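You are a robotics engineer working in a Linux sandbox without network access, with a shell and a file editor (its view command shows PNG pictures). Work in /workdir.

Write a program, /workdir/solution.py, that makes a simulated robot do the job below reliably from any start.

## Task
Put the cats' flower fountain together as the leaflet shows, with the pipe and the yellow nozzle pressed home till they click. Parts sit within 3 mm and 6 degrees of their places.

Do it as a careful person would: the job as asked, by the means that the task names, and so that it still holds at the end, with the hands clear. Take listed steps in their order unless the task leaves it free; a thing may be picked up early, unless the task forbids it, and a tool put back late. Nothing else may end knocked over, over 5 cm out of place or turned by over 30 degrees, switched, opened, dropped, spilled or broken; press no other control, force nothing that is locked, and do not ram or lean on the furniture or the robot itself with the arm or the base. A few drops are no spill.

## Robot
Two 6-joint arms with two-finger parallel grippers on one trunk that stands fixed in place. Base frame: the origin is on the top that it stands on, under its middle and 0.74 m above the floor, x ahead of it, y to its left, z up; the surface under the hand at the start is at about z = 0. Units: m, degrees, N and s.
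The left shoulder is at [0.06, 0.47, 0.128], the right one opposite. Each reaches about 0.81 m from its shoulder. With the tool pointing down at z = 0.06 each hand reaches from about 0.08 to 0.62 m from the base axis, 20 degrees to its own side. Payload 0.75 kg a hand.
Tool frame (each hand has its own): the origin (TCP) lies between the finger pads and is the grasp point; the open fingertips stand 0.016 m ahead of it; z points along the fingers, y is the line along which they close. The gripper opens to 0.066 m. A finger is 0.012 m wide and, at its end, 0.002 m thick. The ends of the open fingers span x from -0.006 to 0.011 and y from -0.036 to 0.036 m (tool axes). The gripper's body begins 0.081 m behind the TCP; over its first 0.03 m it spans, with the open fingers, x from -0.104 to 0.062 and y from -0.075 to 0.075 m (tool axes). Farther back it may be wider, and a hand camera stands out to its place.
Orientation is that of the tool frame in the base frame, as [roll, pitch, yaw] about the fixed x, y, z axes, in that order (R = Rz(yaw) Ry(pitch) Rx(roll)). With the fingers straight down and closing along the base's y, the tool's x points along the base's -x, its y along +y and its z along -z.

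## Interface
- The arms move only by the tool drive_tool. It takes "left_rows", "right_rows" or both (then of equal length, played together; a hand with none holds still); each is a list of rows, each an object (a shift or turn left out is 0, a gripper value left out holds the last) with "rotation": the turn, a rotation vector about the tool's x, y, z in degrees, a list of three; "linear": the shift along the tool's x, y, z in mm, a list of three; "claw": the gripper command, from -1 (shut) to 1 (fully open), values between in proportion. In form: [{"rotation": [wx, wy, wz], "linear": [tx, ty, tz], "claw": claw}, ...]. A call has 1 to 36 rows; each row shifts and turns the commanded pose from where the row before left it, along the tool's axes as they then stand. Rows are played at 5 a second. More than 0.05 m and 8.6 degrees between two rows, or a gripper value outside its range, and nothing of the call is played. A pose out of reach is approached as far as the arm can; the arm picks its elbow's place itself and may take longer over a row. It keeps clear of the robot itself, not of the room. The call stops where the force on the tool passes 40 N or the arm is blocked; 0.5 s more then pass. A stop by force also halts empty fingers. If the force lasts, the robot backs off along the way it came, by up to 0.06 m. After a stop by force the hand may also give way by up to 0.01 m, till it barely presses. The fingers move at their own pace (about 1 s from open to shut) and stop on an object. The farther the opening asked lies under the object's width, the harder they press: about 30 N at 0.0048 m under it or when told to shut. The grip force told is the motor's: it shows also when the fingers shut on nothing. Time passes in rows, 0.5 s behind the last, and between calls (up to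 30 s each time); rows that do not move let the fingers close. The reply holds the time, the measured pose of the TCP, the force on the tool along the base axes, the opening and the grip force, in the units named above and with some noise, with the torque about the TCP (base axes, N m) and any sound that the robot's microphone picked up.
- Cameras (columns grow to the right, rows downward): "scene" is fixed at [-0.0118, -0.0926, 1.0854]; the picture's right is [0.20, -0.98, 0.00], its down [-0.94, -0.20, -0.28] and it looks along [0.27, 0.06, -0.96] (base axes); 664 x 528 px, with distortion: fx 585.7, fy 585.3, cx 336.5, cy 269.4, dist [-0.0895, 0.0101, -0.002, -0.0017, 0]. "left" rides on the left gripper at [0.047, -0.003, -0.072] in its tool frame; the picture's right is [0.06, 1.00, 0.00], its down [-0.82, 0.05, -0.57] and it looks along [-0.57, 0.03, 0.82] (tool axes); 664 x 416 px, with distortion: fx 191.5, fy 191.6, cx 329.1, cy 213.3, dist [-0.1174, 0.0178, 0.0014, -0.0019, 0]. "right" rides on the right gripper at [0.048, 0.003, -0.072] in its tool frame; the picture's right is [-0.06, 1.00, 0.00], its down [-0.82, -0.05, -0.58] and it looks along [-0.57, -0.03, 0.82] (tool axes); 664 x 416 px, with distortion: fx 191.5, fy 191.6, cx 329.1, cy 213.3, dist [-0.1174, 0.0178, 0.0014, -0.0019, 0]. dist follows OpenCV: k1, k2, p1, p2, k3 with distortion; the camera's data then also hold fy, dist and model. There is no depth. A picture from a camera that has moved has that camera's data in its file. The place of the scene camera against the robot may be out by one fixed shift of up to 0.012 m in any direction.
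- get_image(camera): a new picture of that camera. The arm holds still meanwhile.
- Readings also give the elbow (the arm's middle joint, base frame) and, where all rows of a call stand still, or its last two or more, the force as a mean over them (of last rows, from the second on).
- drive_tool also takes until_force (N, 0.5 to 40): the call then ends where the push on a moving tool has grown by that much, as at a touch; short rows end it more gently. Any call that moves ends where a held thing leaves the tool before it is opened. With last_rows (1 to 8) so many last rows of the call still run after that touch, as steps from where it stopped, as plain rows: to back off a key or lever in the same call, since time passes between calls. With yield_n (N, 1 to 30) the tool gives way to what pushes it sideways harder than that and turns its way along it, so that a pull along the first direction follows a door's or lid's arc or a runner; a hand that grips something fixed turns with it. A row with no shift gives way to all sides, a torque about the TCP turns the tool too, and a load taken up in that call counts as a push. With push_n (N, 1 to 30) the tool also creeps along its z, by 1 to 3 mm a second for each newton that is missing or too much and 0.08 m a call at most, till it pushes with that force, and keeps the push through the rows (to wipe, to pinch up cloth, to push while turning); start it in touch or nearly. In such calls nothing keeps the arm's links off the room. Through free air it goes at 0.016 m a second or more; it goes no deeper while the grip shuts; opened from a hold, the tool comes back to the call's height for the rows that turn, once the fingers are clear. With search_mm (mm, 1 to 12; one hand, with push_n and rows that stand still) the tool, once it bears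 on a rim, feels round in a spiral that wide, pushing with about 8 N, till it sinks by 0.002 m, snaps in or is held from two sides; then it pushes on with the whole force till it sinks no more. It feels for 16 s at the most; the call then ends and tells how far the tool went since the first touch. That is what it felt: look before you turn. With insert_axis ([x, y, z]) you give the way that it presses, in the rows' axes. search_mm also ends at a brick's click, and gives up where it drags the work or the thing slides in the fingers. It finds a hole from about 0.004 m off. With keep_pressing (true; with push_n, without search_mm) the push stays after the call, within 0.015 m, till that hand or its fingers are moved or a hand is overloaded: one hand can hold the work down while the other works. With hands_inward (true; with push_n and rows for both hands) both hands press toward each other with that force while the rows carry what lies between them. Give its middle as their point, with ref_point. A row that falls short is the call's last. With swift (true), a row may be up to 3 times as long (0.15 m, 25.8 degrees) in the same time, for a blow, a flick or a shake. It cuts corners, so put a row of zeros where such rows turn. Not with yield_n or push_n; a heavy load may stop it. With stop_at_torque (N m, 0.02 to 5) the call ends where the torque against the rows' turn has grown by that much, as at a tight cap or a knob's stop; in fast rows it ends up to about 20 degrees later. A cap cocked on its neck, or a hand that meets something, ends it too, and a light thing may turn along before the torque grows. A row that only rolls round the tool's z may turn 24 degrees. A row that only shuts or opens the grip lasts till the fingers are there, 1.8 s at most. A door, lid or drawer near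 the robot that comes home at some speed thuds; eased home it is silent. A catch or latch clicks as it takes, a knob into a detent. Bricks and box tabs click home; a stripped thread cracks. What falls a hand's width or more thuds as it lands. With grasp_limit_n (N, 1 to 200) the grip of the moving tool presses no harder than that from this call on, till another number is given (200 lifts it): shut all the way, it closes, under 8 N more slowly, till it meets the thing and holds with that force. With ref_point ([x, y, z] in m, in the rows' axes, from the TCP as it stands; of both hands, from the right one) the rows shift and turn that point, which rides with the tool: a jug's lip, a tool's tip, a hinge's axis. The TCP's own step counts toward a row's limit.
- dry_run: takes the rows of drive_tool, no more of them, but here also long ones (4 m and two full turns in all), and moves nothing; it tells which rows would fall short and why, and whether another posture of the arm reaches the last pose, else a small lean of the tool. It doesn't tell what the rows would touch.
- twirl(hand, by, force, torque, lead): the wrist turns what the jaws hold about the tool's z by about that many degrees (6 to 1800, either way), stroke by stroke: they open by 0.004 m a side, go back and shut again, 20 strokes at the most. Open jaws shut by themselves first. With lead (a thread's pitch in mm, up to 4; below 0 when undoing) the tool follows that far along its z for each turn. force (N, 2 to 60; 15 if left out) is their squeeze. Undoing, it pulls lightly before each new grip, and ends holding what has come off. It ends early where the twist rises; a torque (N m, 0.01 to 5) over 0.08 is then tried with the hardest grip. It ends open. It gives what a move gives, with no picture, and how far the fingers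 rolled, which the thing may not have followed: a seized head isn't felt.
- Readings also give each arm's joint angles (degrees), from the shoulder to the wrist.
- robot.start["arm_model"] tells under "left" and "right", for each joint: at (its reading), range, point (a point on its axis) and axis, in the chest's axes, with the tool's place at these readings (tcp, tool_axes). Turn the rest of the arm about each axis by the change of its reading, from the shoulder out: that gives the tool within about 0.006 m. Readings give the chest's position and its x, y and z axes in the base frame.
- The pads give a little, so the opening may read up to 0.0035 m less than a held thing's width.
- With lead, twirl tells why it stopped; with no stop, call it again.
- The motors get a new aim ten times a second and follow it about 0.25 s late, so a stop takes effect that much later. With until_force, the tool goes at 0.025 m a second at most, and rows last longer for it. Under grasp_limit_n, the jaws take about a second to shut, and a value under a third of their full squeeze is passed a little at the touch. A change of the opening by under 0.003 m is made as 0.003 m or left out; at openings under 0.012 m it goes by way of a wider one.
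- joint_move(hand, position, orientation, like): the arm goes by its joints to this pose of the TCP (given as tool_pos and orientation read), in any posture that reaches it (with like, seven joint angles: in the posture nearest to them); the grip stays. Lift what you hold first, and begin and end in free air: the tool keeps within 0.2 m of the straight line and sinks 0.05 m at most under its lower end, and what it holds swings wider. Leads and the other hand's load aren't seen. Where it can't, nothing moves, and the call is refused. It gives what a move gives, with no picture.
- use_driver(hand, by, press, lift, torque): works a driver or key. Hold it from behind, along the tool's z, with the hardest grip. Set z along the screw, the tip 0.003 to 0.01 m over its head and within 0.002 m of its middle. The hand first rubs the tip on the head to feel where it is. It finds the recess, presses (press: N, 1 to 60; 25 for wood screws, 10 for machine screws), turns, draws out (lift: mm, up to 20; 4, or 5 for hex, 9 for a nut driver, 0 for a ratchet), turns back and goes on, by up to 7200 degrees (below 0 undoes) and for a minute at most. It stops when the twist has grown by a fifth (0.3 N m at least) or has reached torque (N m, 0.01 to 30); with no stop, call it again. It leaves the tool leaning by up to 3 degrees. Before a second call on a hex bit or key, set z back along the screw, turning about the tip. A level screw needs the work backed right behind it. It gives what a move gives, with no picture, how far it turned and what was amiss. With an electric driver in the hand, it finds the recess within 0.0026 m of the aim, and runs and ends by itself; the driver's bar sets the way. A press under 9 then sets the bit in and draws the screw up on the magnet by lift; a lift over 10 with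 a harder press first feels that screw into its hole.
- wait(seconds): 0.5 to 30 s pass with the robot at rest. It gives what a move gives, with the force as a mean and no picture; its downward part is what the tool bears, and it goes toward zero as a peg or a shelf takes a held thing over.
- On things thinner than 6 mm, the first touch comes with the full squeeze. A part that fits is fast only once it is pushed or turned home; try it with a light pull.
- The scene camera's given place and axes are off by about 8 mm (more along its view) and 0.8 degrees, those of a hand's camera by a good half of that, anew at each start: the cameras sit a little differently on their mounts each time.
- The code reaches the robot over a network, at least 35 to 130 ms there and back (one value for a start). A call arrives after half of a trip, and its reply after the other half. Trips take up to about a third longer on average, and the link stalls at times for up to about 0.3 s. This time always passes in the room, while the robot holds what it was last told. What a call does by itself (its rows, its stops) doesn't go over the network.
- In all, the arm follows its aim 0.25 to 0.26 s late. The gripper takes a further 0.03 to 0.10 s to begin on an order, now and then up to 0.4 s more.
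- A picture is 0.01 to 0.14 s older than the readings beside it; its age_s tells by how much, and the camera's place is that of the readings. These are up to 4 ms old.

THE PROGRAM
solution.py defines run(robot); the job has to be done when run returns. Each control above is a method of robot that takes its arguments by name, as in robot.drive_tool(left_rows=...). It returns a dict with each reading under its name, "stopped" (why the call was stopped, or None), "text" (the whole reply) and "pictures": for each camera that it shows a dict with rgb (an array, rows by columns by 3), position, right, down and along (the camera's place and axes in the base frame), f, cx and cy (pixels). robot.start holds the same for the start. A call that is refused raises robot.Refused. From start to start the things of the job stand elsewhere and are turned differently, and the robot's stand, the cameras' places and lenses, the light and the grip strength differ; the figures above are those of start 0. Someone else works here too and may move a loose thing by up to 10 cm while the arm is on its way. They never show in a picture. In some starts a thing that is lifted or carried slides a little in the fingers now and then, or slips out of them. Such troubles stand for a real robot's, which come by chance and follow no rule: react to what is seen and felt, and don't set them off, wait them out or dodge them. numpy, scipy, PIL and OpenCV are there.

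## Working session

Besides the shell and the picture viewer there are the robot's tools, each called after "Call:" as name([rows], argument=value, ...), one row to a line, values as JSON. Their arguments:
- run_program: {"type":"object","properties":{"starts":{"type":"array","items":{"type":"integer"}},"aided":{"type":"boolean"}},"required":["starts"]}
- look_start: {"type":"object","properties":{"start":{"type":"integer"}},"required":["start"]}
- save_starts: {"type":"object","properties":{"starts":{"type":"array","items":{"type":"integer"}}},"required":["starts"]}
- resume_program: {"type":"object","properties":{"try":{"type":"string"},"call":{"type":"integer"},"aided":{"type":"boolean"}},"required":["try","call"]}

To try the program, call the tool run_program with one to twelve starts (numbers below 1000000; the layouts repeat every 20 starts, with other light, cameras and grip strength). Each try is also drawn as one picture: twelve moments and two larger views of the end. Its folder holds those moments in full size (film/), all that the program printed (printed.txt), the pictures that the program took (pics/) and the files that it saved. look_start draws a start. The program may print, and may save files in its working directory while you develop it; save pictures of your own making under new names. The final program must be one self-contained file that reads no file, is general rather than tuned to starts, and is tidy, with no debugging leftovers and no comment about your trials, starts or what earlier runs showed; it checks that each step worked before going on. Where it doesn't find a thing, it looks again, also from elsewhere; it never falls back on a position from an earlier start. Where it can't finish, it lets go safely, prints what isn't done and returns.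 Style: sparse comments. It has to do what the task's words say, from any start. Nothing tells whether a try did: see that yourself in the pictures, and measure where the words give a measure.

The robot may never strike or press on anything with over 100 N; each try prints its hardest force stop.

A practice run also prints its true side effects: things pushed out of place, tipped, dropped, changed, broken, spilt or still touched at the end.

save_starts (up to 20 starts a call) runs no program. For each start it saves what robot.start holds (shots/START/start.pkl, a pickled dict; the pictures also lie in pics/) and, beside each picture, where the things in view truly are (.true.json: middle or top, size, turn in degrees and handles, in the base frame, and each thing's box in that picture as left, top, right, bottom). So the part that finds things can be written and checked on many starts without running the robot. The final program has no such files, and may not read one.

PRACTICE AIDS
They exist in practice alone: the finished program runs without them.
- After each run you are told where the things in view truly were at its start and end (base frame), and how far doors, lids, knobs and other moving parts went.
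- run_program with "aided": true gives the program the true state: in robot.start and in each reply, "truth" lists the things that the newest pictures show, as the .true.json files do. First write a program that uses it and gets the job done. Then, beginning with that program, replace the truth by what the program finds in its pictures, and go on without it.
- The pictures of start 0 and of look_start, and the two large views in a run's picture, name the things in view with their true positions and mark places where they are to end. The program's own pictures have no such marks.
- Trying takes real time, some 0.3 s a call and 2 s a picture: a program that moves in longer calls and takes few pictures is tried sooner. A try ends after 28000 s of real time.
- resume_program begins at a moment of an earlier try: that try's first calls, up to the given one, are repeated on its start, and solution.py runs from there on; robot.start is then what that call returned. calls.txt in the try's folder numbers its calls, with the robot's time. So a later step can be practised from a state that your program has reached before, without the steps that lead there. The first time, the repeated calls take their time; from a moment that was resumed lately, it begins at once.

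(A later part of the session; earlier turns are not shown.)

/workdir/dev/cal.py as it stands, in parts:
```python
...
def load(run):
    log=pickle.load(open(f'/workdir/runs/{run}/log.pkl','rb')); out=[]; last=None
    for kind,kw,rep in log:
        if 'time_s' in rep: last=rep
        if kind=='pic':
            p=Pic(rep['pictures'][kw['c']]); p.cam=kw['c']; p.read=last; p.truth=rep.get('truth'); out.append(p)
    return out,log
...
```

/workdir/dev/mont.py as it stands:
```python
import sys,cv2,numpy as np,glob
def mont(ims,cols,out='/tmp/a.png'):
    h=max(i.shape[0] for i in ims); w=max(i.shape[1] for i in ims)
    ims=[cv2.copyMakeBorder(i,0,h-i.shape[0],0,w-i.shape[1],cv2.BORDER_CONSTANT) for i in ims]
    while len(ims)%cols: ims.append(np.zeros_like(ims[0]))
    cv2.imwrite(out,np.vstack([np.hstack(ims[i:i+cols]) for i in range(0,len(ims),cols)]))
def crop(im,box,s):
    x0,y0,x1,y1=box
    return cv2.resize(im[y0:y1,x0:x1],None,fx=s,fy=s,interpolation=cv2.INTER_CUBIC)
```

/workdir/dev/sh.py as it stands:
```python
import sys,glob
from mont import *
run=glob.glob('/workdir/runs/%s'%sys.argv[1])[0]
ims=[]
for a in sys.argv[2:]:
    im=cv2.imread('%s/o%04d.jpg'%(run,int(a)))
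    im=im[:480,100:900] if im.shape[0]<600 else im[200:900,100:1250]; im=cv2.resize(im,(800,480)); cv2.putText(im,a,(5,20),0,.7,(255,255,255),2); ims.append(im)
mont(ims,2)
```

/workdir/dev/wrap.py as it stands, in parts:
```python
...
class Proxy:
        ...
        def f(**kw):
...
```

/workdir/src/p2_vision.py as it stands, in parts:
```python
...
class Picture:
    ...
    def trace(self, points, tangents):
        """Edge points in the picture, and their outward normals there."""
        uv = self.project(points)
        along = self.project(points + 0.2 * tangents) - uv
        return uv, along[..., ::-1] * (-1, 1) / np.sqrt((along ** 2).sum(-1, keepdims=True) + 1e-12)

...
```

Call:
run_program(starts=[6,107,101,110,100,111], aided=true)

```text
start 6: the program ran to its end; ended at 702 s after 397 calls; force stops 2, the hardest at 44 N; side effects: none; picture: runs/010_start6/film.png
truly, at the start (base frame, m): fountain basin middle [0.288, 0.061, 0.043], turned -99.0 degrees; fountain pump middle [0.265, 0.463, 0.026], turned -91.0 degrees; intake sponge middle [0.263, 0.396, 0.02], turned -91.0 degrees; filter holder middle [0.396, -0.271, 0.019], turned -86.0 degrees; carbon filter middle [0.258, -0.212, 0.017], turned 4.0 degrees; carbon filter middle [0.267, -0.348, 0.017], turned 4.0 degrees; fountain cover middle [0.396, 0.396, 0.019], turned -91.0 degrees; fountain flower middle [0.265, 0.269, 0.014], turned -91.0 degrees; riser pipe middle [0.262, 0.336, 0.054], turned -91.0 degrees; yellow nozzle middle [0.365, 0.257, 0.014], turned -91.0 degrees; flower fountain tray middle [0.351, -0.274, 0.008], turned -86.0 degrees; flower fountain tray middle [0.347, 0.369, 0.013], turned -91.0 degrees
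truly, at the end (base frame, m): fountain basin middle [0.288, 0.065, 0.043], turned -98.0 degrees; intake sponge middle [0.264, 0.397, 0.02], turned -92.0 degrees; carbon filter middle [0.28, 0.009, 0.07], turned 81.0 degrees; carbon filter middle [0.297, 0.126, 0.073], turned 81.0 degrees; fountain cover middle [0.288, 0.064, 0.093], turned -99.0 degrees; fountain flower middle [0.288, 0.065, 0.116], turned -41.0 degrees; yellow nozzle middle [0.288, 0.065, 0.135], turned -68.0 degrees; flower fountain tray middle [0.347, 0.369, 0.013], turned -91.0 degrees; flower fountain tray middle [0.351, -0.274, 0.008], turned -86.0 degrees; green shorts middle [0.364, 0.662, 0.036], its own corners (two of the hem, then the upper outer ends) [[0.404, 0.71, 0.005], [0.294, 0.691, 0.005], [0.277, 0.713, 0.03], [0.407, 0.753, 0.009]], the middle of its top edge [0.279, 0.67, 0.049], 19% lying open; clothes basket middle [0.355, 0.66, 0.043], turned -90.0 degrees
calls 397 t 702.2 cpu 55

start 107: the program ran to its end; ended at 626 s after 405 calls; force stops 0; side effects: none; picture: runs/010_start107/film.png
truly, at the start (base frame, m): fountain basin middle [0.331, 0.057, 0.043], turned -98.0 degrees; fountain pump middle [0.226, 0.439, 0.026], turned -91.0 degrees; intake sponge middle [0.224, 0.372, 0.02], turned -91.0 degrees; filter holder middle [0.35, -0.269, 0.019], turned -87.0 degrees; carbon filter middle [0.214, -0.208, 0.017], turned 3.0 degrees; carbon filter middle [0.221, -0.344, 0.017], turned 3.0 degrees; fountain cover middle [0.357, 0.372, 0.019], turned -91.0 degrees; fountain flower middle [0.227, 0.245, 0.014], turned -91.0 degrees; riser pipe middle [0.223, 0.312, 0.054], turned -91.0 degrees; yellow nozzle middle [0.326, 0.233,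 0.014], turned -91.0 degrees; flower fountain tray middle [0.306, -0.271, 0.008], turned -87.0 degrees; flower fountain tray middle [0.309, 0.345, 0.013], turned -91.0 degrees
truly, at the end (base frame, m): fountain basin middle [0.332, 0.055, 0.043], turned -98.0 degrees; filter holder middle [0.333, 0.055, 0.068], turned -98.0 degrees; carbon filter middle [0.326, 0.0, 0.07], turned 82.0 degrees; carbon filter middle [0.342, 0.111, 0.07], turned 82.0 degrees; fountain cover middle [0.332, 0.054, 0.093], turned -98.0 degrees; fountain flower middle [0.332, 0.055, 0.116], turned -38.0 degrees; yellow nozzle middle [0.332, 0.055, 0.135], turned -68.0 degrees; flower fountain tray middle [0.309, 0.345, 0.013], turned -91.0 degrees; flower fountain tray middle [0.306, -0.271, 0.008], turned -87.0 degrees; green shorts middle [0.314, 0.662, 0.036], its own corners (two of the hem, then the upper outer ends) [[0.354, 0.71, 0.005], [0.244, 0.691, 0.005], [0.227, 0.713, 0.03], [0.357, 0.753, 0.009]], the middle of its top edge [0.229, 0.67, 0.049], 19% lying open; clothes basket middle [0.305, 0.66, 0.043], turned -90.0 degrees
calls 405 t 625.9 cpu 55

start 101: the program ran to its end; ended at 574 s after 371 calls; force stops 0; side effects: none; picture: runs/010_start101/film.png
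truly, at the start (base frame, m): fountain basin middle [0.28, -0.03, 0.043], turned -154.0 degrees; fountain pump middle [0.259, 0.356, 0.026], turned -90.0 degrees; intake sponge middle [0.259, 0.289, 0.02], turned -90.0 degrees; filter holder middle [0.391, -0.375, 0.019], turned -83.0 degrees; carbon filter middle [0.25, -0.325, 0.017], turned 7.0 degrees; carbon filter middle [0.268, -0.46, 0.017], turned 7.0 degrees; fountain cover middle [0.392, 0.292, 0.019], turned -90.0 degrees; fountain flower middle [0.263, 0.162, 0.014], turned -90.0 degrees; riser pipe middle [0.258, 0.229, 0.054], turned -90.0 degrees; yellow nozzle middle [0.363, 0.152, 0.014], turned -90.0 degrees; flower fountain tray middle [0.344, 0.264, 0.013], turned -90.0 degrees; flower fountain leaflet middle [0.614, 0.025, 0.133], turned -93.0 degrees; green shorts middle [0.365, 0.562, 0.036], its own corners (two of the hem, then the upper outer ends) [[0.404, 0.61, 0.005], [0.294, 0.59, 0.005], [0.277, 0.613, 0.03], [0.407, 0.653, 0.009]], the middle of its top edge [0.279, 0.57, 0.049], 19% lying open; clothes basket middle [0.355, 0.56, 0.043], turned -90.0 degrees; flower fountain tray middle [0.346, -0.381, 0.008], turned -83.0 degrees
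truly, at the end (base frame, m): fountain basin middle [0.28, -0.03, 0.043], turned -154.0 degrees; filter holder middle [0.279, -0.03, 0.068], turned 27.0 degrees; carbon filter middle [0.229, -0.055, 0.07], turned 27.0 degrees; fountain cover middle [0.28, -0.03, 0.093], turned -154.0 degrees; fountain flower middle [0.279, -0.03, 0.116], turned -93.0 degrees; yellow nozzle middle [0.279, -0.03, 0.135], turned -79.0 degrees; flower fountain tray middle [0.346, -0.381, 0.008], turned -83.0 degrees; green shorts middle [0.365, 0.562, 0.036], its own corners (two of the hem, then the upper outer ends) [[0.404, 0.61, 0.005], [0.294, 0.59, 0.005], [0.277, 0.613, 0.03], [0.407, 0.653, 0.009]], the middle of its top edge [0.279, 0.57, 0.049], 19% lying open; clothes basket middle [0.355, 0.56, 0.043], turned -90.0 degrees; flower fountain tray middle [0.344, 0.263, 0.013], turned -90.0 degrees
calls 371 t 573.9 cpu 54

start 110: the program ran to its end; ended at 576 s after 386 calls; force stops 0; side effects: none; picture: runs/010_start110/film.png
truly, at the start (base frame, m): fountain basin middle [0.304, -0.022, 0.043], turned 84.0 degrees; fountain pump middle [0.27, 0.357, 0.026], turned -90.0 degrees; intake sponge middle [0.27, 0.29, 0.02], turned -90.0 degrees; filter holder middle [0.402, -0.316, 0.019], turned -86.0 degrees; carbon filter middle [0.265, -0.257, 0.017], turned 4.0 degrees; carbon filter middle [0.274, -0.392, 0.017], turned 4.0 degrees; fountain cover middle [0.403, 0.293, 0.019], turned -90.0 degrees; fountain flower middle [0.275, 0.163, 0.014], turned -90.0 degrees; riser pipe middle [0.27, 0.23, 0.054], turned -90.0 degrees; yellow nozzle middle [0.375, 0.153, 0.014], turned -90.0 degrees; flower fountain tray middle [0.355, 0.265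, 0.013], turned -90.0 degrees; flower fountain leaflet middle [0.625, -0.04, 0.133], turned -90.0 degrees; green shorts middle [0.365, 0.562, 0.036], its own corners (two of the hem, then the upper outer ends) [[0.404, 0.61, 0.005], [0.294, 0.59, 0.005], [0.277, 0.613, 0.03], [0.407, 0.653, 0.009]], the middle of its top edge [0.279, 0.57, 0.049], 19% lying open; clothes basket middle [0.355, 0.56, 0.043], turned -90.0 degrees; flower fountain tray middle [0.357, -0.319, 0.008], turned -86.0 degrees
truly, at the end (base frame, m): fountain basin middle [0.306, -0.02, 0.043], turned 84.0 degrees; carbon filter middle [0.299, -0.076, 0.07], turned 84.0 degrees; carbon filter middle [0.311, 0.035, 0.07], turned 84.0 degrees; fountain cover middle [0.306, -0.021, 0.093], turned -96.0 degrees; fountain flower middle [0.305, -0.02, 0.116], turned -35.0 degrees; yellow nozzle middle [0.306, -0.022, 0.137], turned -80.0 degrees; green shorts middle [0.365, 0.562, 0.036], its own corners (two of the hem, then the upper outer ends) [[0.404, 0.61, 0.005], [0.294, 0.59, 0.005], [0.277, 0.613, 0.03], [0.407, 0.653, 0.009]], the middle of its top edge [0.279, 0.57, 0.049], 19% lying open; clothes basket middle [0.355, 0.56, 0.043], turned -90.0 degrees; flower fountain tray middle [0.357, -0.319, 0.008], turned -86.0 degrees; flower fountain tray middle [0.355, 0.265, 0.013], turned -90.0 degrees
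calls 386 t 576.4 cpu 54

start 100: the program ran to its end; ended at 139 s after 86 calls; force stops 0; side effects: bloom sponge is still touched; bloom basin is still touched; picture: runs/010_start100/film.png
truly, at the start (base frame, m): fountain basin middle [0.378, -0.045, 0.043], turned 136.0 degrees; fountain pump middle [0.248, 0.338, 0.026], turned -88.0 degrees; intake sponge middle [0.25, 0.271, 0.02], turned -88.0 degrees; filter holder middle [0.392, -0.378, 0.019], turned -96.0 degrees; carbon filter middle [0.268, -0.295, 0.017], turned -6.0 degrees; carbon filter middle [0.253, -0.431, 0.017], turned -6.0 degrees; fountain cover middle [0.383, 0.279, 0.019], turned -88.0 degrees; fountain flower middle [0.26, 0.144, 0.014], turned -88.0 degrees; riser pipe middle [0.252, 0.211, 0.054], turned -88.0 degrees; yellow nozzle middle [0.36, 0.138, 0.014], turned -88.0 degrees; flower fountain tray middle [0.336, 0.249, 0.013], turned -88.0 degrees; flower fountain leaflet middle [0.623, -0.028, 0.133], turned -90.0 degrees; flower fountain tray middle [0.348, -0.373, 0.008], turned -96.0 degrees
truly, at the end (base frame, m): fountain basin middle [0.378, -0.045, 0.043], turned 136.0 degrees; fountain pump middle [0.372, -0.039, 0.027], turned 136.0 degrees; intake sponge middle [0.344, -0.012, 0.021], turned -44.0 degrees; filter holder middle [0.392, -0.378, 0.019], turned -96.0 degrees; carbon filter middle [0.268, -0.295, 0.017], turned -6.0 degrees; carbon filter middle [0.253, -0.431, 0.017], turned -6.0 degrees; fountain cover middle [0.383, 0.279, 0.019], turned -88.0 degrees; fountain flower middle [0.26, 0.144, 0.014], turned -88.0 degrees; riser pipe middle [0.252, 0.211, 0.054], turned -88.0 degrees; yellow nozzle middle [0.36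, 0.138, 0.014], turned -88.0 degrees; flower fountain tray middle [0.348, -0.373, 0.008], turned -96.0 degrees; flower fountain tray middle [0.336, 0.249, 0.013], turned -88.0 degrees; flower fountain leaflet middle [0.623, -0.028, 0.133], turned -90.0 degrees
(seat))
    ~~~~~~~~^^^^^^^^^^^^^^^^^^^^^^^^^^^^^^^^^^^^^^^^^^^^^^^^
  File "solution.py", line 1322, in g
    try: r=f(s,*a,**k)
           ~^^^^^^^^^^
  File "solution.py", line 1195, in put
    self.release(part, arm, grasp, self.basin)
    ~~~~~~~~~~~~^^^^^^^^^^^^^^^^^^^^^^^^^^^^^^
  File "solution.py", line 1322, in g
    try: r=f(s,*a,**k)
           ~^^^^^^^^^^
  File "solution.py", line 1227, in release
    raise Trouble('the fingers are stuck')
<run_path>.Trouble: the fingers are stuck

calls 86 t 138.7 cpu 7

start 111: the program ran to its end; ended at 622 s after 400 calls; force stops 0; side effects: none; picture: runs/010_start111/film.png
truly, at the start (base frame, m): fountain basin middle [0.378, -0.119, 0.043], turned 95.0 degrees; fountain pump middle [0.247, 0.298, 0.026], turned -85.0 degrees; intake sponge middle [0.253, 0.231, 0.02], turned -85.0 degrees; filter holder middle [0.397, -0.392, 0.019], turned -90.0 degrees; carbon filter middle [0.264, -0.325, 0.017], turned 0.0 degrees; carbon filter middle [0.265, -0.461, 0.017], turned 0.0 degrees; fountain cover middle [0.385, 0.247, 0.019], turned -85.0 degrees; fountain flower middle [0.27, 0.105, 0.014], turned -85.0 degrees; riser pipe middle [0.259, 0.172, 0.054], turned -85.0 degrees; yellow nozzle middle [0.371, 0.105, 0.014], turned -85.0 degrees; flower fountain tray middle [0.34, 0.215, 0.013], turned -85.0 degrees; flower fountain leaflet middle [0.614, -0.139, 0.133], turned -90.0 degrees; flower fountain tray middle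 [0.352, -0.393, 0.008], turned -90.0 degrees; green shorts middle [0.364, 0.512, 0.036], its own corners (two of the hem, then the upper outer ends) [[0.404, 0.56, 0.005], [0.294, 0.541, 0.005], [0.277, 0.563, 0.03], [0.407, 0.603, 0.009]], the middle of its top edge [0.279, 0.52, 0.049], 19% lying open; clothes basket middle [0.355, 0.51, 0.043], turned -90.0 degrees
truly, at the end (base frame, m): fountain basin middle [0.38, -0.119, 0.043], turned 95.0 degrees; filter holder middle [0.381, -0.119, 0.068], turned -85.0 degrees; carbon filter middle [0.376, -0.063, 0.07], turned 95.0 degrees; fountain cover middle [0.381, -0.119, 0.093], turned -85.0 degrees; fountain flower middle [0.38, -0.119, 0.116], turned -146.0 degrees; riser pipe middle [0.38, -0.118, 0.085], turned -180.0 degrees; yellow nozzle middle [0.381, -0.121, 0.137], turned -34.0 degrees; green shorts middle [0.364, 0.512, 0.036], its own corners (two of the hem, then the upper outer ends) [[0.404, 0.56, 0.005], [0.294, 0.541, 0.005], [0.277, 0.563, 0.03], [0.407, 0.603, 0.009]], the middle of its top edge [0.279, 0.52, 0.049], 19% lying open; clothes basket middle [0.355, 0.51, 0.043], turned -90.0 degrees; flower fountain tray middle [0.352, -0.393, 0.008], turned -90.0 degrees; flower fountain tray middle [0.34, 0.215, 0.013], turned -85.0 degrees
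calls 400 t 622.1 cpu 64
```

```bash
cd /workdir; cat > dev/ins.py <<'E'
import sys,re,glob,pickle,numpy as np
NAMES={'fountain basin':'basin','fountain pump':'pump','intake sponge':'sponge','filter holder':'holder','carbon filter':'filter','fountain cover':'cover','fountain flower':'flower','riser pipe':'pipe','yellow nozzle':'nozzle'}
for run in sorted(glob.glob('/workdir/runs/'+sys.argv[1])):
    print('#####',run.split('/')[-1]); log=pickle.load(open(run+'/log.pkl','rb')); on=False
    for l in open(run+'/trace.txt'):
        if l.startswith('== put'): w=l.split(); name,h,g=w[2:5]
        if l.startswith('== insert'): on=True; out='%s %s %s:'%(name,h[0],g)
        if on and re.match(r'#\d+ t',l):
            n=int(l[1:].split()[0]); k,kw,r=log[n-1]
            if 'search_mm' in kw: out+=' | S#%d %.1f went%s %s F%.0f %s'%(n,r[h+'_tool_pos'][2]*1e3,np.array(r.get('the %s tool went since the first touch'%h,0))*1e3,(r['stopped'] or '')[26:50],r.get(h+'_mean force',[0,0,0])[2],[(a,b) for a,b in r.items() if 'sound' in a or 'hear' in a] or '')
            else: out+=' %.1f(%.0f)%s%s'%(r[h+'_tool_pos'][2]*1e3,r[h+'_force'][2],'STOP' if r['stopped'] else '',[(a,b) for a,b in r.items() if 'sound' in a or 'hear' in a] or '')
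        if on and l.startswith('== release'):
            on=False; n=int(l.split()[-1]); T=[]
            for k,kw,r in log[n-1:n+7]:
                if k=='get_image':
                    t=[t for t in r.get('truth',[]) if NAMES.get(t['name'])==name and t['centre'][2]>.02]
                    if t: T.append('%d-%d t%d'%(t[-1]['foot_top_z'][0]*1e3+.5,t[-1]['foot_top_z'][1]*1e3+.5,t[-1]['tilt']))
            if len(sys.argv)<3 or name in sys.argv[2]: print(out,'=>',T[:1],T[-1:])
E
python3 dev/ins.py '010_start*' | cut -c1-420
```

```text
##### 010_start100
pump l g(24,180,20): 42.7(1) 41.6(3) 41.5(7) | S#48 33.5 went[-0.3  1.  -7.9] d): it sank and bears ag F6  => ['6-48 t1'] ['6-47 t0']
sponge l g(24,0,10): 46.7(3) 44.3(2) 42.9(2) 41.0(4) 40.0(3) 39.9(3) | S#84 24.4 went[-0.4  2.5 -9.7] d): the held thing left  F6  => ['6-36 t0'] ['6-36 t0']
##### 010_start101
pump l g(24,0,0): 51.9(-1) | S#46 40.0 went[-2.7  5.2 -9.4] d): it sank and bears ag F6  => ['6-48 t1'] ['6-47 t0']
sponge l g(24,0,10): 46.4(2) 45.1(-0) 41.8(2) 41.8(2) => ['6-37 t1'] ['6-36 t0']
pipe l g(38,45,10): 92.2(1) 92.1(1) | S#112 85.2 went[-0.9  0.9 -1.6]  F10  => ['37-135 t1'] ['37-135 t1']
holder r g(21,45,0): 156.3(1) 153.4(-1) 151.2(2) 146.9(2) 141.1(3) 136.2(2) 129.0(2) 122.7(2) 117.0(2) 109.2(-1) 101.9(2) 94.8(2) 88.2(2) 84.8(2) 82.8(0) 79.9(3) 79.6(2) => ['54-81 t0'] ['54-81 t0']
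filter r g(19,0,-10): 88.7(3) 87.2(2) 83.8(3) 82.9(8) => ['58-82 t0'] ['58-82 t0']
filter r g(19,0,0): 89.2(0) 87.8(2) 85.9(3) 83.4(5) 83.4(10) => ['58-82 t0'] ['58-82 t0']
cover l g(22,75,10): 158.3(2) 150.2(2) 144.2(1) 136.7(1) 131.0(-0) 122.1(1) 113.0(0) 112.0(6) 111.9(6) => ['79-107 t0'] ['79-107 t0']
flower l g(15,0,10): 155.2(3) 152.2(2) 145.0(2) 138.9(2) 136.7(4) 135.3(4) 135.2(3) => ['108-127 t1'] ['107-125 t0']
nozzle l g(12,15,10): 158.2(3) | S#362 149.7 went[ 1.  -0.6 -7.5] d): it sank and bears ag F13 [('heard', 'snap, snap')] => ['126-145 t1'] ['126-144 t0']
##### 010_start107
pump l g(24,90,0): 47.5(1) 44.3(0) 41.0(1) 38.4(3) 36.4(7) 36.5(6) => ['6-47 t1'] ['6-47 t0']
sponge l g(24,0,10): 43.9(0) 42.6(2) 38.9(2) 38.2(1) | S#82 31.0 went[ 0.3 -0.3  0. ] d): the held thing left  F6  => ['6-36 t1'] ['6-36 t0']
pipe l g(38,45,0): 86.8(3) 82.8(1) 81.6(6) 81.5(6) | S#116 79.3 went[-0.3  0.  -1.9]  F10  => ['37-135 t1'] ['37-135 t0']
holder r g(21,165,30): 154.3(2) 151.5(1) 148.6(3) 143.8(3) 139.0(3) 134.5(2) 129.1(1) 123.0(1) 117.5(2) 113.5(3) 109.1(3) 108.2(4) | S#168 102.1 went[ 0.4 -0.2 -5.4] nd): it sank and bears a F6  => ['72-113 t4'] ['54-81 t0']
filter r g(19,0,10): 90.4(1) 88.8(4) 88.4(-1) | S#204 83.8 went[ 0.3  0.3 -4.5]  F7  => ['58-82 t0'] ['58-82 t0']
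filter l g(19,180,0): 90.8(2) 89.1(4) 89.0(11) | S#266 85.2 went[ 0.   0.1 -3.7] d): it sank and bears ag F7  => ['58-82 t0'] ['58-82 t0']
cover l g(22,45,0): 161.5(2) 156.4(1) 154.5(1) 148.8(1) 142.1(2) 135.5(3) 129.6(2) 123.8(2) 119.1(3) 114.4(4) 114.4(-3) | S#312 107.7 went[-1.6  1.4 -6.1] d): it sank and bears ag F6  => ['79-107 t0'] ['79-107 t0']
flower l g(15,0,0): 153.6(3) 149.5(3) 147.2(2) 142.2(2) 137.9(3) 135.4(2) 134.3(2) 132.7(3) 129.5(-0) 129.5(2) => ['107-125 t0'] ['107-125 t0']
nozzle l g(12,15,0): 152.6(4) | S#395 142.7 went[ 1.6 -1.5 -9. ] d): it sank and bears ag F14 [('heard', 'snap, snap')] => ['126-145 t1'] ['126-144 t0']
##### 010_start110
pump l g(24,90,-10): 48.1(1) 45.6(2) 42.0(3) 39.3(4) 39.3(5) | S#51 39.4 went[0.8 1.6 0.1]  F7  => ['6-48 t1'] ['6-47 t0']
sponge l g(24,0,0): 50.6(5) 47.4(4) 42.9(2) 41.5(7) 41.4(7) => ['6-36 t0'] ['6-36 t0']
pipe l g(38,45,10): 96.3(3) 96.2(5) | S#120 85.5 went[-1.  -0.7 -2.7]  F10  => ['37-136 t2'] ['37-136 t6']
holder r g(21,120,0): 158.6(2) 157.2(2) 155.6(-3) 153.0(2) 149.2(2) 145.5(3) 139.5(3) 135.9(2) 132.1(2) 127.7(2) 124.1(2) 122.8(2) 117.4(2) 113.8(3) 113.1(9) | S#173 80.9 went[  2.    1.8 -32.7] nd): it sank and bears a F5  => ['54-81 t0'] ['54-81 t0']
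filter r g(19,0,0): 89.6(3) 88.5(4) 85.4(3) 84.5(5) 84.5(2) => ['58-82 t0'] ['58-82 t0']
filter r g(19,0,10): 97.8(3) 97.2(5) | S#240 92.0 went[-0.2 -2.1 -5.2] nd): it sank and bears a F8  => ['58-82 t0'] ['58-82 t0']
cover l g(22,45,10): 166.8(2) 160.3(1) 151.3(2) 144.7(2) 139.7(3) 133.8(2) 129.2(2) 123.9(0) 120.5(2) 119.5(2) 118.4(2) 115.5(3) 115.3(5) => ['79-107 t0'] ['79-107 t0']
flower l g(15,0,10): 158.7(1) 156.7(4) 154.4(3) 149.1(2) 142.2(3) 140.0(3) 136.4(-1) 135.6(1) => ['107-126 t0'] ['107-125 t0']
nozzle l g(12,15,10): 162.3(3) 162.2(0) | S#377 154.1 went[ 1.9 -2.1 -6.4] d): it sank and bears ag F14 [('heard', 'snap')] => ['124-151 t21'] ['124-150 t19']
##### 010_start111
pump r g(24,0,0): 52.0(1) 51.1(1) 48.6(2) 46.3(-0) 43.6(4) 43.5(5) => ['6-47 t0'] ['6-47 t0']
sponge r g(24,180,0): 41.8(2) 38.0(2) 35.2(5) 35.0(7) => ['6-36 t0'] ['6-36 t0']
pipe r g(38,165,38): 89.1(3) 86.1(4) 83.6(2) 81.7(3) 80.8(6) | S#168 80.0 went[-0.3  1.1 -0.8]  F10  => ['37-135 t2'] ['37-135 t0']
holder r g(21,120,0): 161.5(0) 159.9(2) 159.7(2) | S#207 104.3 went[ 0.5 -1.3 -7.6] nd): it sank and bears a F6  => ['69-113 t5'] ['54-81 t0']
filter r g(19,0,0): 89.6(4) 85.4(2) 84.3(3) 84.0(7) => ['58-82 t0'] ['58-82 t0']
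filter r g(19,0,0): 96.7(0) 94.8(2) 92.0(1) 93.6(-2) => ['59-85 t1'] ['58-82 t0']
cover l g(22,0,45): 157.5(-0) 157.2(2) | S#312 104.3 went[ 0.9 -0.3 -1.9]  F5  => ['79-107 t0'] ['79-107 t0']
flower r g(15,180,30): 152.6(4) 150.2(4) 147.6(3) 142.5(4) 136.1(3) 133.4(3) 129.9(3) 128.4(5) 128.1(6) => ['107-125 t0'] ['107-125 t0']
nozzle l g(12,330,45): 152.9(-2) | S#391 140.9 went[  1.   -3.7 -10.5] d): it sank and bears ag F11 [('heard', 'snap')] => ['124-151 t21'] ['124-151 t20']
##### 010_start6
pump l g(24,90,0): 40.5(2) 38.4(3) 35.3(2) 34.5(6) => ['6-47 t0'] ['6-47 t0']
sponge l g(24,0,0): 12.6(15) 12.5(19) 12.5(24) 12.5(28) 12.6(30) 12.6(33) 13.5(1)STOP => [] []
pipe l g(38,60,0): 90.6(2) 89.0(2) 86.9(1) 84.5(1) 82.8(7) 82.8(9) | S#131 81.0 went[ 0.6 -0.1 -2. ]  F11  => ['37-135 t1'] ['37-135 t0']
holder r g(21,165,20): 156.7(-2) 149.5(2) 147.4(4) 140.8(2) 136.0(2) 130.0(1) 123.0(-4) 121.8(2) 117.6(2) 115.7(2) 116.3(-2) | S#181 107.1 went[-0.6 -2.3 -7.5] nd): it sank and bears a F5  => ['66-113 t6'] ['54-81 t0']
filter r g(19,0,10): 92.6(2) 89.4(2) 87.6(2) 87.4(4) => ['58-82 t0'] ['58-82 t0']
filter r g(19,0,38): 93.8(1) 96.0(0) | S#251 90.2 went[-2.3  4.7 -0.4]  F6  => ['62-88 t2'] ['58-89 t7']
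cover l g(22,75,0): 168.3(-4) 163.5(2) 160.1(3) 154.3(2) 149.4(3) 142.9(2) 137.3(2) 131.0(1) 125.2(2) 120.1(2) 120.0(-1) | S#299 112.4 went[-0.4  3.6 -1.2]  F6  => ['79-107 t0'] ['79-107 t0']
flower l g(15,0,0): 154.1(1) 150.9(0) 149.1(2) 144.3(2) 139.8(3) 136.2(4) 134.5(2) 132.6(3) 131.4(3) 130.9(6) => ['107-125 t0'] ['107-125 t0']
nozzle l g(12,15,0): 151.3(4) 150.3(8) 150.1(6) | S#388 143.1 went[-0.6  0.  -6.9] d): it sank and bears ag F12 [('heard', 'snap, snap')] => ['126-145 t3'] ['126-145 t2']
```

```bash
cd /workdir; cat > dev/tt.py <<'E'
import sys,glob,pickle,numpy as np
np.set_printoptions(precision=1,suppress=True,floatmode='fixed')
run=glob.glob('/workdir/runs/'+sys.argv[1])[0]; log=pickle.load(open(run+'/log.pkl','rb')); a,b=int(sys.argv[2]),int(sys.argv[3])
for i,(k,kw,r) in enumerate(log):
    if a<=i+1<=b:
        if k=='get_image': print(i+1,kw['camera'][0],*['%s[%d %d %d y%d t%d]'%(t['name'].split()[-1][:4],*(np.array(t['centre'])*1e3).round(),t['yaw'],t['tilt']) for t in r.get('truth',[]) if t['name'].split()[-1][:3] in sys.argv[4].split(',')])
        else:
            h='left' if 'left_rows' in kw else 'right'; print(i+1,' ',h[0],len(kw.get(h+'_rows',[])),np.array(r[h+'_tool_pos'])*1e3,np.array(r[h+'_force']),'w%.1f g%.0f'%(r[h+'_width']*1e3,r[h+'_grasp_force']),(r['stopped'] or '')[:70],r.get('heard',''))
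E
python3 dev/tt.py 010_start110 368 386 noz,pip,flo; python3 dev/tt.py 010_start6 380 397 noz,pip,flo;  python3 dev/tt.py 010_start6 62 82 spo; cd dev; python3 sh.py 010_start110 370 371 375 376 378 379
```

```text
368 l flow[304 -21 116 y-36 t0] pipe[305 -21 86 y-102 t0] nozz[306 -20 150 y-80 t0]
369 r flow[304 -21 116 y-36 t0] pipe[305 -21 86 y-102 t0] nozz[306 -20 150 y-80 t0]
370   l 3 [300.6 -23.5 163.6] [  7.7 -12.5   3.6] w20.6 g33  
371 l flow[304 -21 116 y-36 t0] pipe[305 -21 86 y-102 t0] nozz[305 -21 145 y-80 t0]
372 r flow[304 -21 116 y-36 t0] pipe[305 -21 86 y-102 t0] nozz[305 -21 145 y-80 t0]
373   l 5 [300.4 -22.9 162.3] [  5.5 -10.0   3.1] w20.6 g33  
374   l 5 [300.2 -23.3 162.2] [-3.1  7.4  0.5] w20.6 g33  
375 l flow[304 -21 116 y-36 t0] pipe[304 -21 86 y-102 t1] nozz[304 -21 144 y-80 t0]
376 r flow[304 -21 116 y-36 t0] pipe[304 -21 86 y-102 t1] nozz[304 -21 144 y-80 t0]
377   l 5 [303.2 -27.2 154.1] [-3.6  6.9 -2.4] w20.6 g33 stopped in row 5 (left hand): it sank and bears again, or is held from snap
378 l flow[306 -23 116 y-36 t0] pipe[306 -21 85 y-102 t2] nozz[307 -25 138 y-81 t21]
379 r flow[306 -23 116 y-36 t0] pipe[306 -21 85 y-102 t2] nozz[307 -25 138 y-81 t21]
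380   l 3 [302.8 -27.6 154.2] [-1.0  1.6 -0.1] w35.7 g0  
381 l flow[305 -20 116 y-35 t0] pipe[305 -20 85 y-102 t0] nozz[306 -22 137 y-80 t19]
382   l 8 [307.4 -27.5 205.2] [-6.4 12.3 -5.4] w35.7 g0  
383 l flow[305 -20 116 y-35 t0] pipe[305 -20 85 y-102 t0] nozz[306 -22 137 y-80 t19]
384 l flow[305 -20 116 y-35 t0] pipe[305 -20 85 y-102 t0] nozz[306 -22 137 y-80 t19]
385   l 19 [275.6 434.5 224.2] [ 5.8 -2.7  3.6] w35.7 g0  
386   r 16 [ 280.4 -446.0  219.6] [-5.7  0.3 -4.4] w40.9 g0  
380   l 4 [292.1  60.1 152.4] [  5.5 -12.3   3.8] w20.9 g28  
381 l flow[289 64 116 y-38 t0] pipe[288 65 86 y-150 t1] nozz[290 64 144 y-68 t1]
382 r flow[289 64 116 y-38 t0] pipe[288 65 86 y-150 t1] nozz[290 64 144 y-68 t1]
383   l 5 [291.2  60.1 151.3] [ 5.4 -9.6  4.5] w20.9 g28  
384   l 5 [291.4  60.0 150.3] [ 1.4 -2.4  7.5] w20.9 g28  
385   l 5 [291.1  60.2 150.1] [-0.6  2.3  6.2] w20.9 g28  
386 l flow[288 64 116 y-39 t0] pipe[288 65 86 y-150 t0] nozz[288 64 142 y-69 t0]
387 r flow[288 64 116 y-39 t0] pipe[288 65 86 y-150 t0] nozz[288 64 142 y-69 t0]
388   l 5 [290.8  59.2 143.1] [0.3 0.2 2.0] w20.9 g29 stopped in row 5 (left hand): it sank and bears again, or is held from snap, snap
389 l flow[287 63 116 y-42 t0] pipe[288 64 85 y-149 t1] nozz[288 63 136 y-68 t3]
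390 r flow[287 63 116 y-42 t0] pipe[288 64 85 y-149 t1] nozz[288 63 136 y-68 t3]
391   l 3 [289.9  59.9 143.4] [-2.8  5.9 -2.1] w35.7 g0  
392 l flow[288 64 116 y-42 t0] pipe[288 65 85 y-149 t0] nozz[288 65 135 y-68 t3]
393   l 7 [273.7  53.6 181.4] [-0.3  0.8 -4.8] w35.7 g0  
394 l flow[288 65 116 y-41 t0] pipe[288 65 85 y-150 t0] nozz[288 65 135 y-68 t2]
395 l flow[288 65 116 y-41 t0] pipe[288 65 85 y-150 t0] nozz[288 65 135 y-68 t2]
396   l 17 [275.4 438.4 219.5] [ 4.3 -1.5  2.6] w35.7 g0  
397   r 17 [ 281.0 -436.9  216.4] [-4.9  1.5 -4.3] w40.7 g0  
62   l 5 [264.2 391.9  46.7] [1.6 0.0 3.8] w48.3 g0  
63 l spon[263 396 20 y-91 t0]
64   l 3 [263.7 393.9  37.3] [ 1.4 -1.5  2.8] w48.3 g0  
65 l spon[263 396 20 y-91 t0]
66 l spon[263 396 20 y-91 t0]
67   l 3 [263.4 394.3  36.4] [ 0.4 -0.9  2.5] w28.1 g0 stopped in row 2 (left hand): the held thing left the tool; the comman 
68   l 8 [264.3 395.2  62.3] [-0.4  1.1 -4.5] w27.7 g0  
69 l spon[264 396 20 y-92 t0]
70   l 9 [264.1 396.8 176.7] [-0.5 -0.8 -6.0] w27.7 g0  
71   l 16 [283.3  10.9 168.8] [-5.1 14.9 -4.6] w27.7 g0  
72 l spon[264 396 20 y-92 t0]
73   l 36 [216.8 -78.6 122.1] [-0.8  5.8  1.1] w27.7 g0  
74   l 16 [196.0 -89.4  98.6] [  2.4 -10.2   1.4] w27.7 g0  
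75 l spon[264 396 20 y-92 t0]
76   l 36 [ 139.1 -103.8   22.4] [ 0.7 -4.6 -3.4] w27.7 g0  
77   l 15 [ 126.7 -107.3   13.3] [  2.0 -18.4  -1.5] w27.7 g0  
78 l spon[264 396 20 y-92 t0]
79   l 36 [ 126.4 -106.5   12.9] [ 6.2  3.1 29.7] w27.7 g0  
80   l 14 [ 126.3 -107.2   12.7] [ 7.5 22.1 32.4] w28.1 g1  
81   l 36 [ 125.8 -107.1   12.6] [10.9 19.2 28.2] w27.0 g0  
82   l 13 [ 125.6 -106.6   13.5] [-1.3 12.1 -1.1] w27.7 g0 stopped in row 10 (left hand): the force on the tool passed its limit  [ WARN:0@0.009] global loadsave.cpp:275 findDecoder imread_('/workdir/runs/010_start110/o0370.jpg'): can't open/read file: check file path/integrity
Traceback (most recent call last):
  File "/workdir/dev/sh.py", line 7, in <module>
    im=im[:480,100:900] if im.shape[0]<600 else im[200:900,100:1250]; im=cv2.resize(im,(800,480)); cv2.putText(im,a,(5,20),0,.7,(255,255,255),2); ims.append(im)
                           ^^^^^^^^
AttributeError: 'NoneType' object has no attribute 'shape'
```

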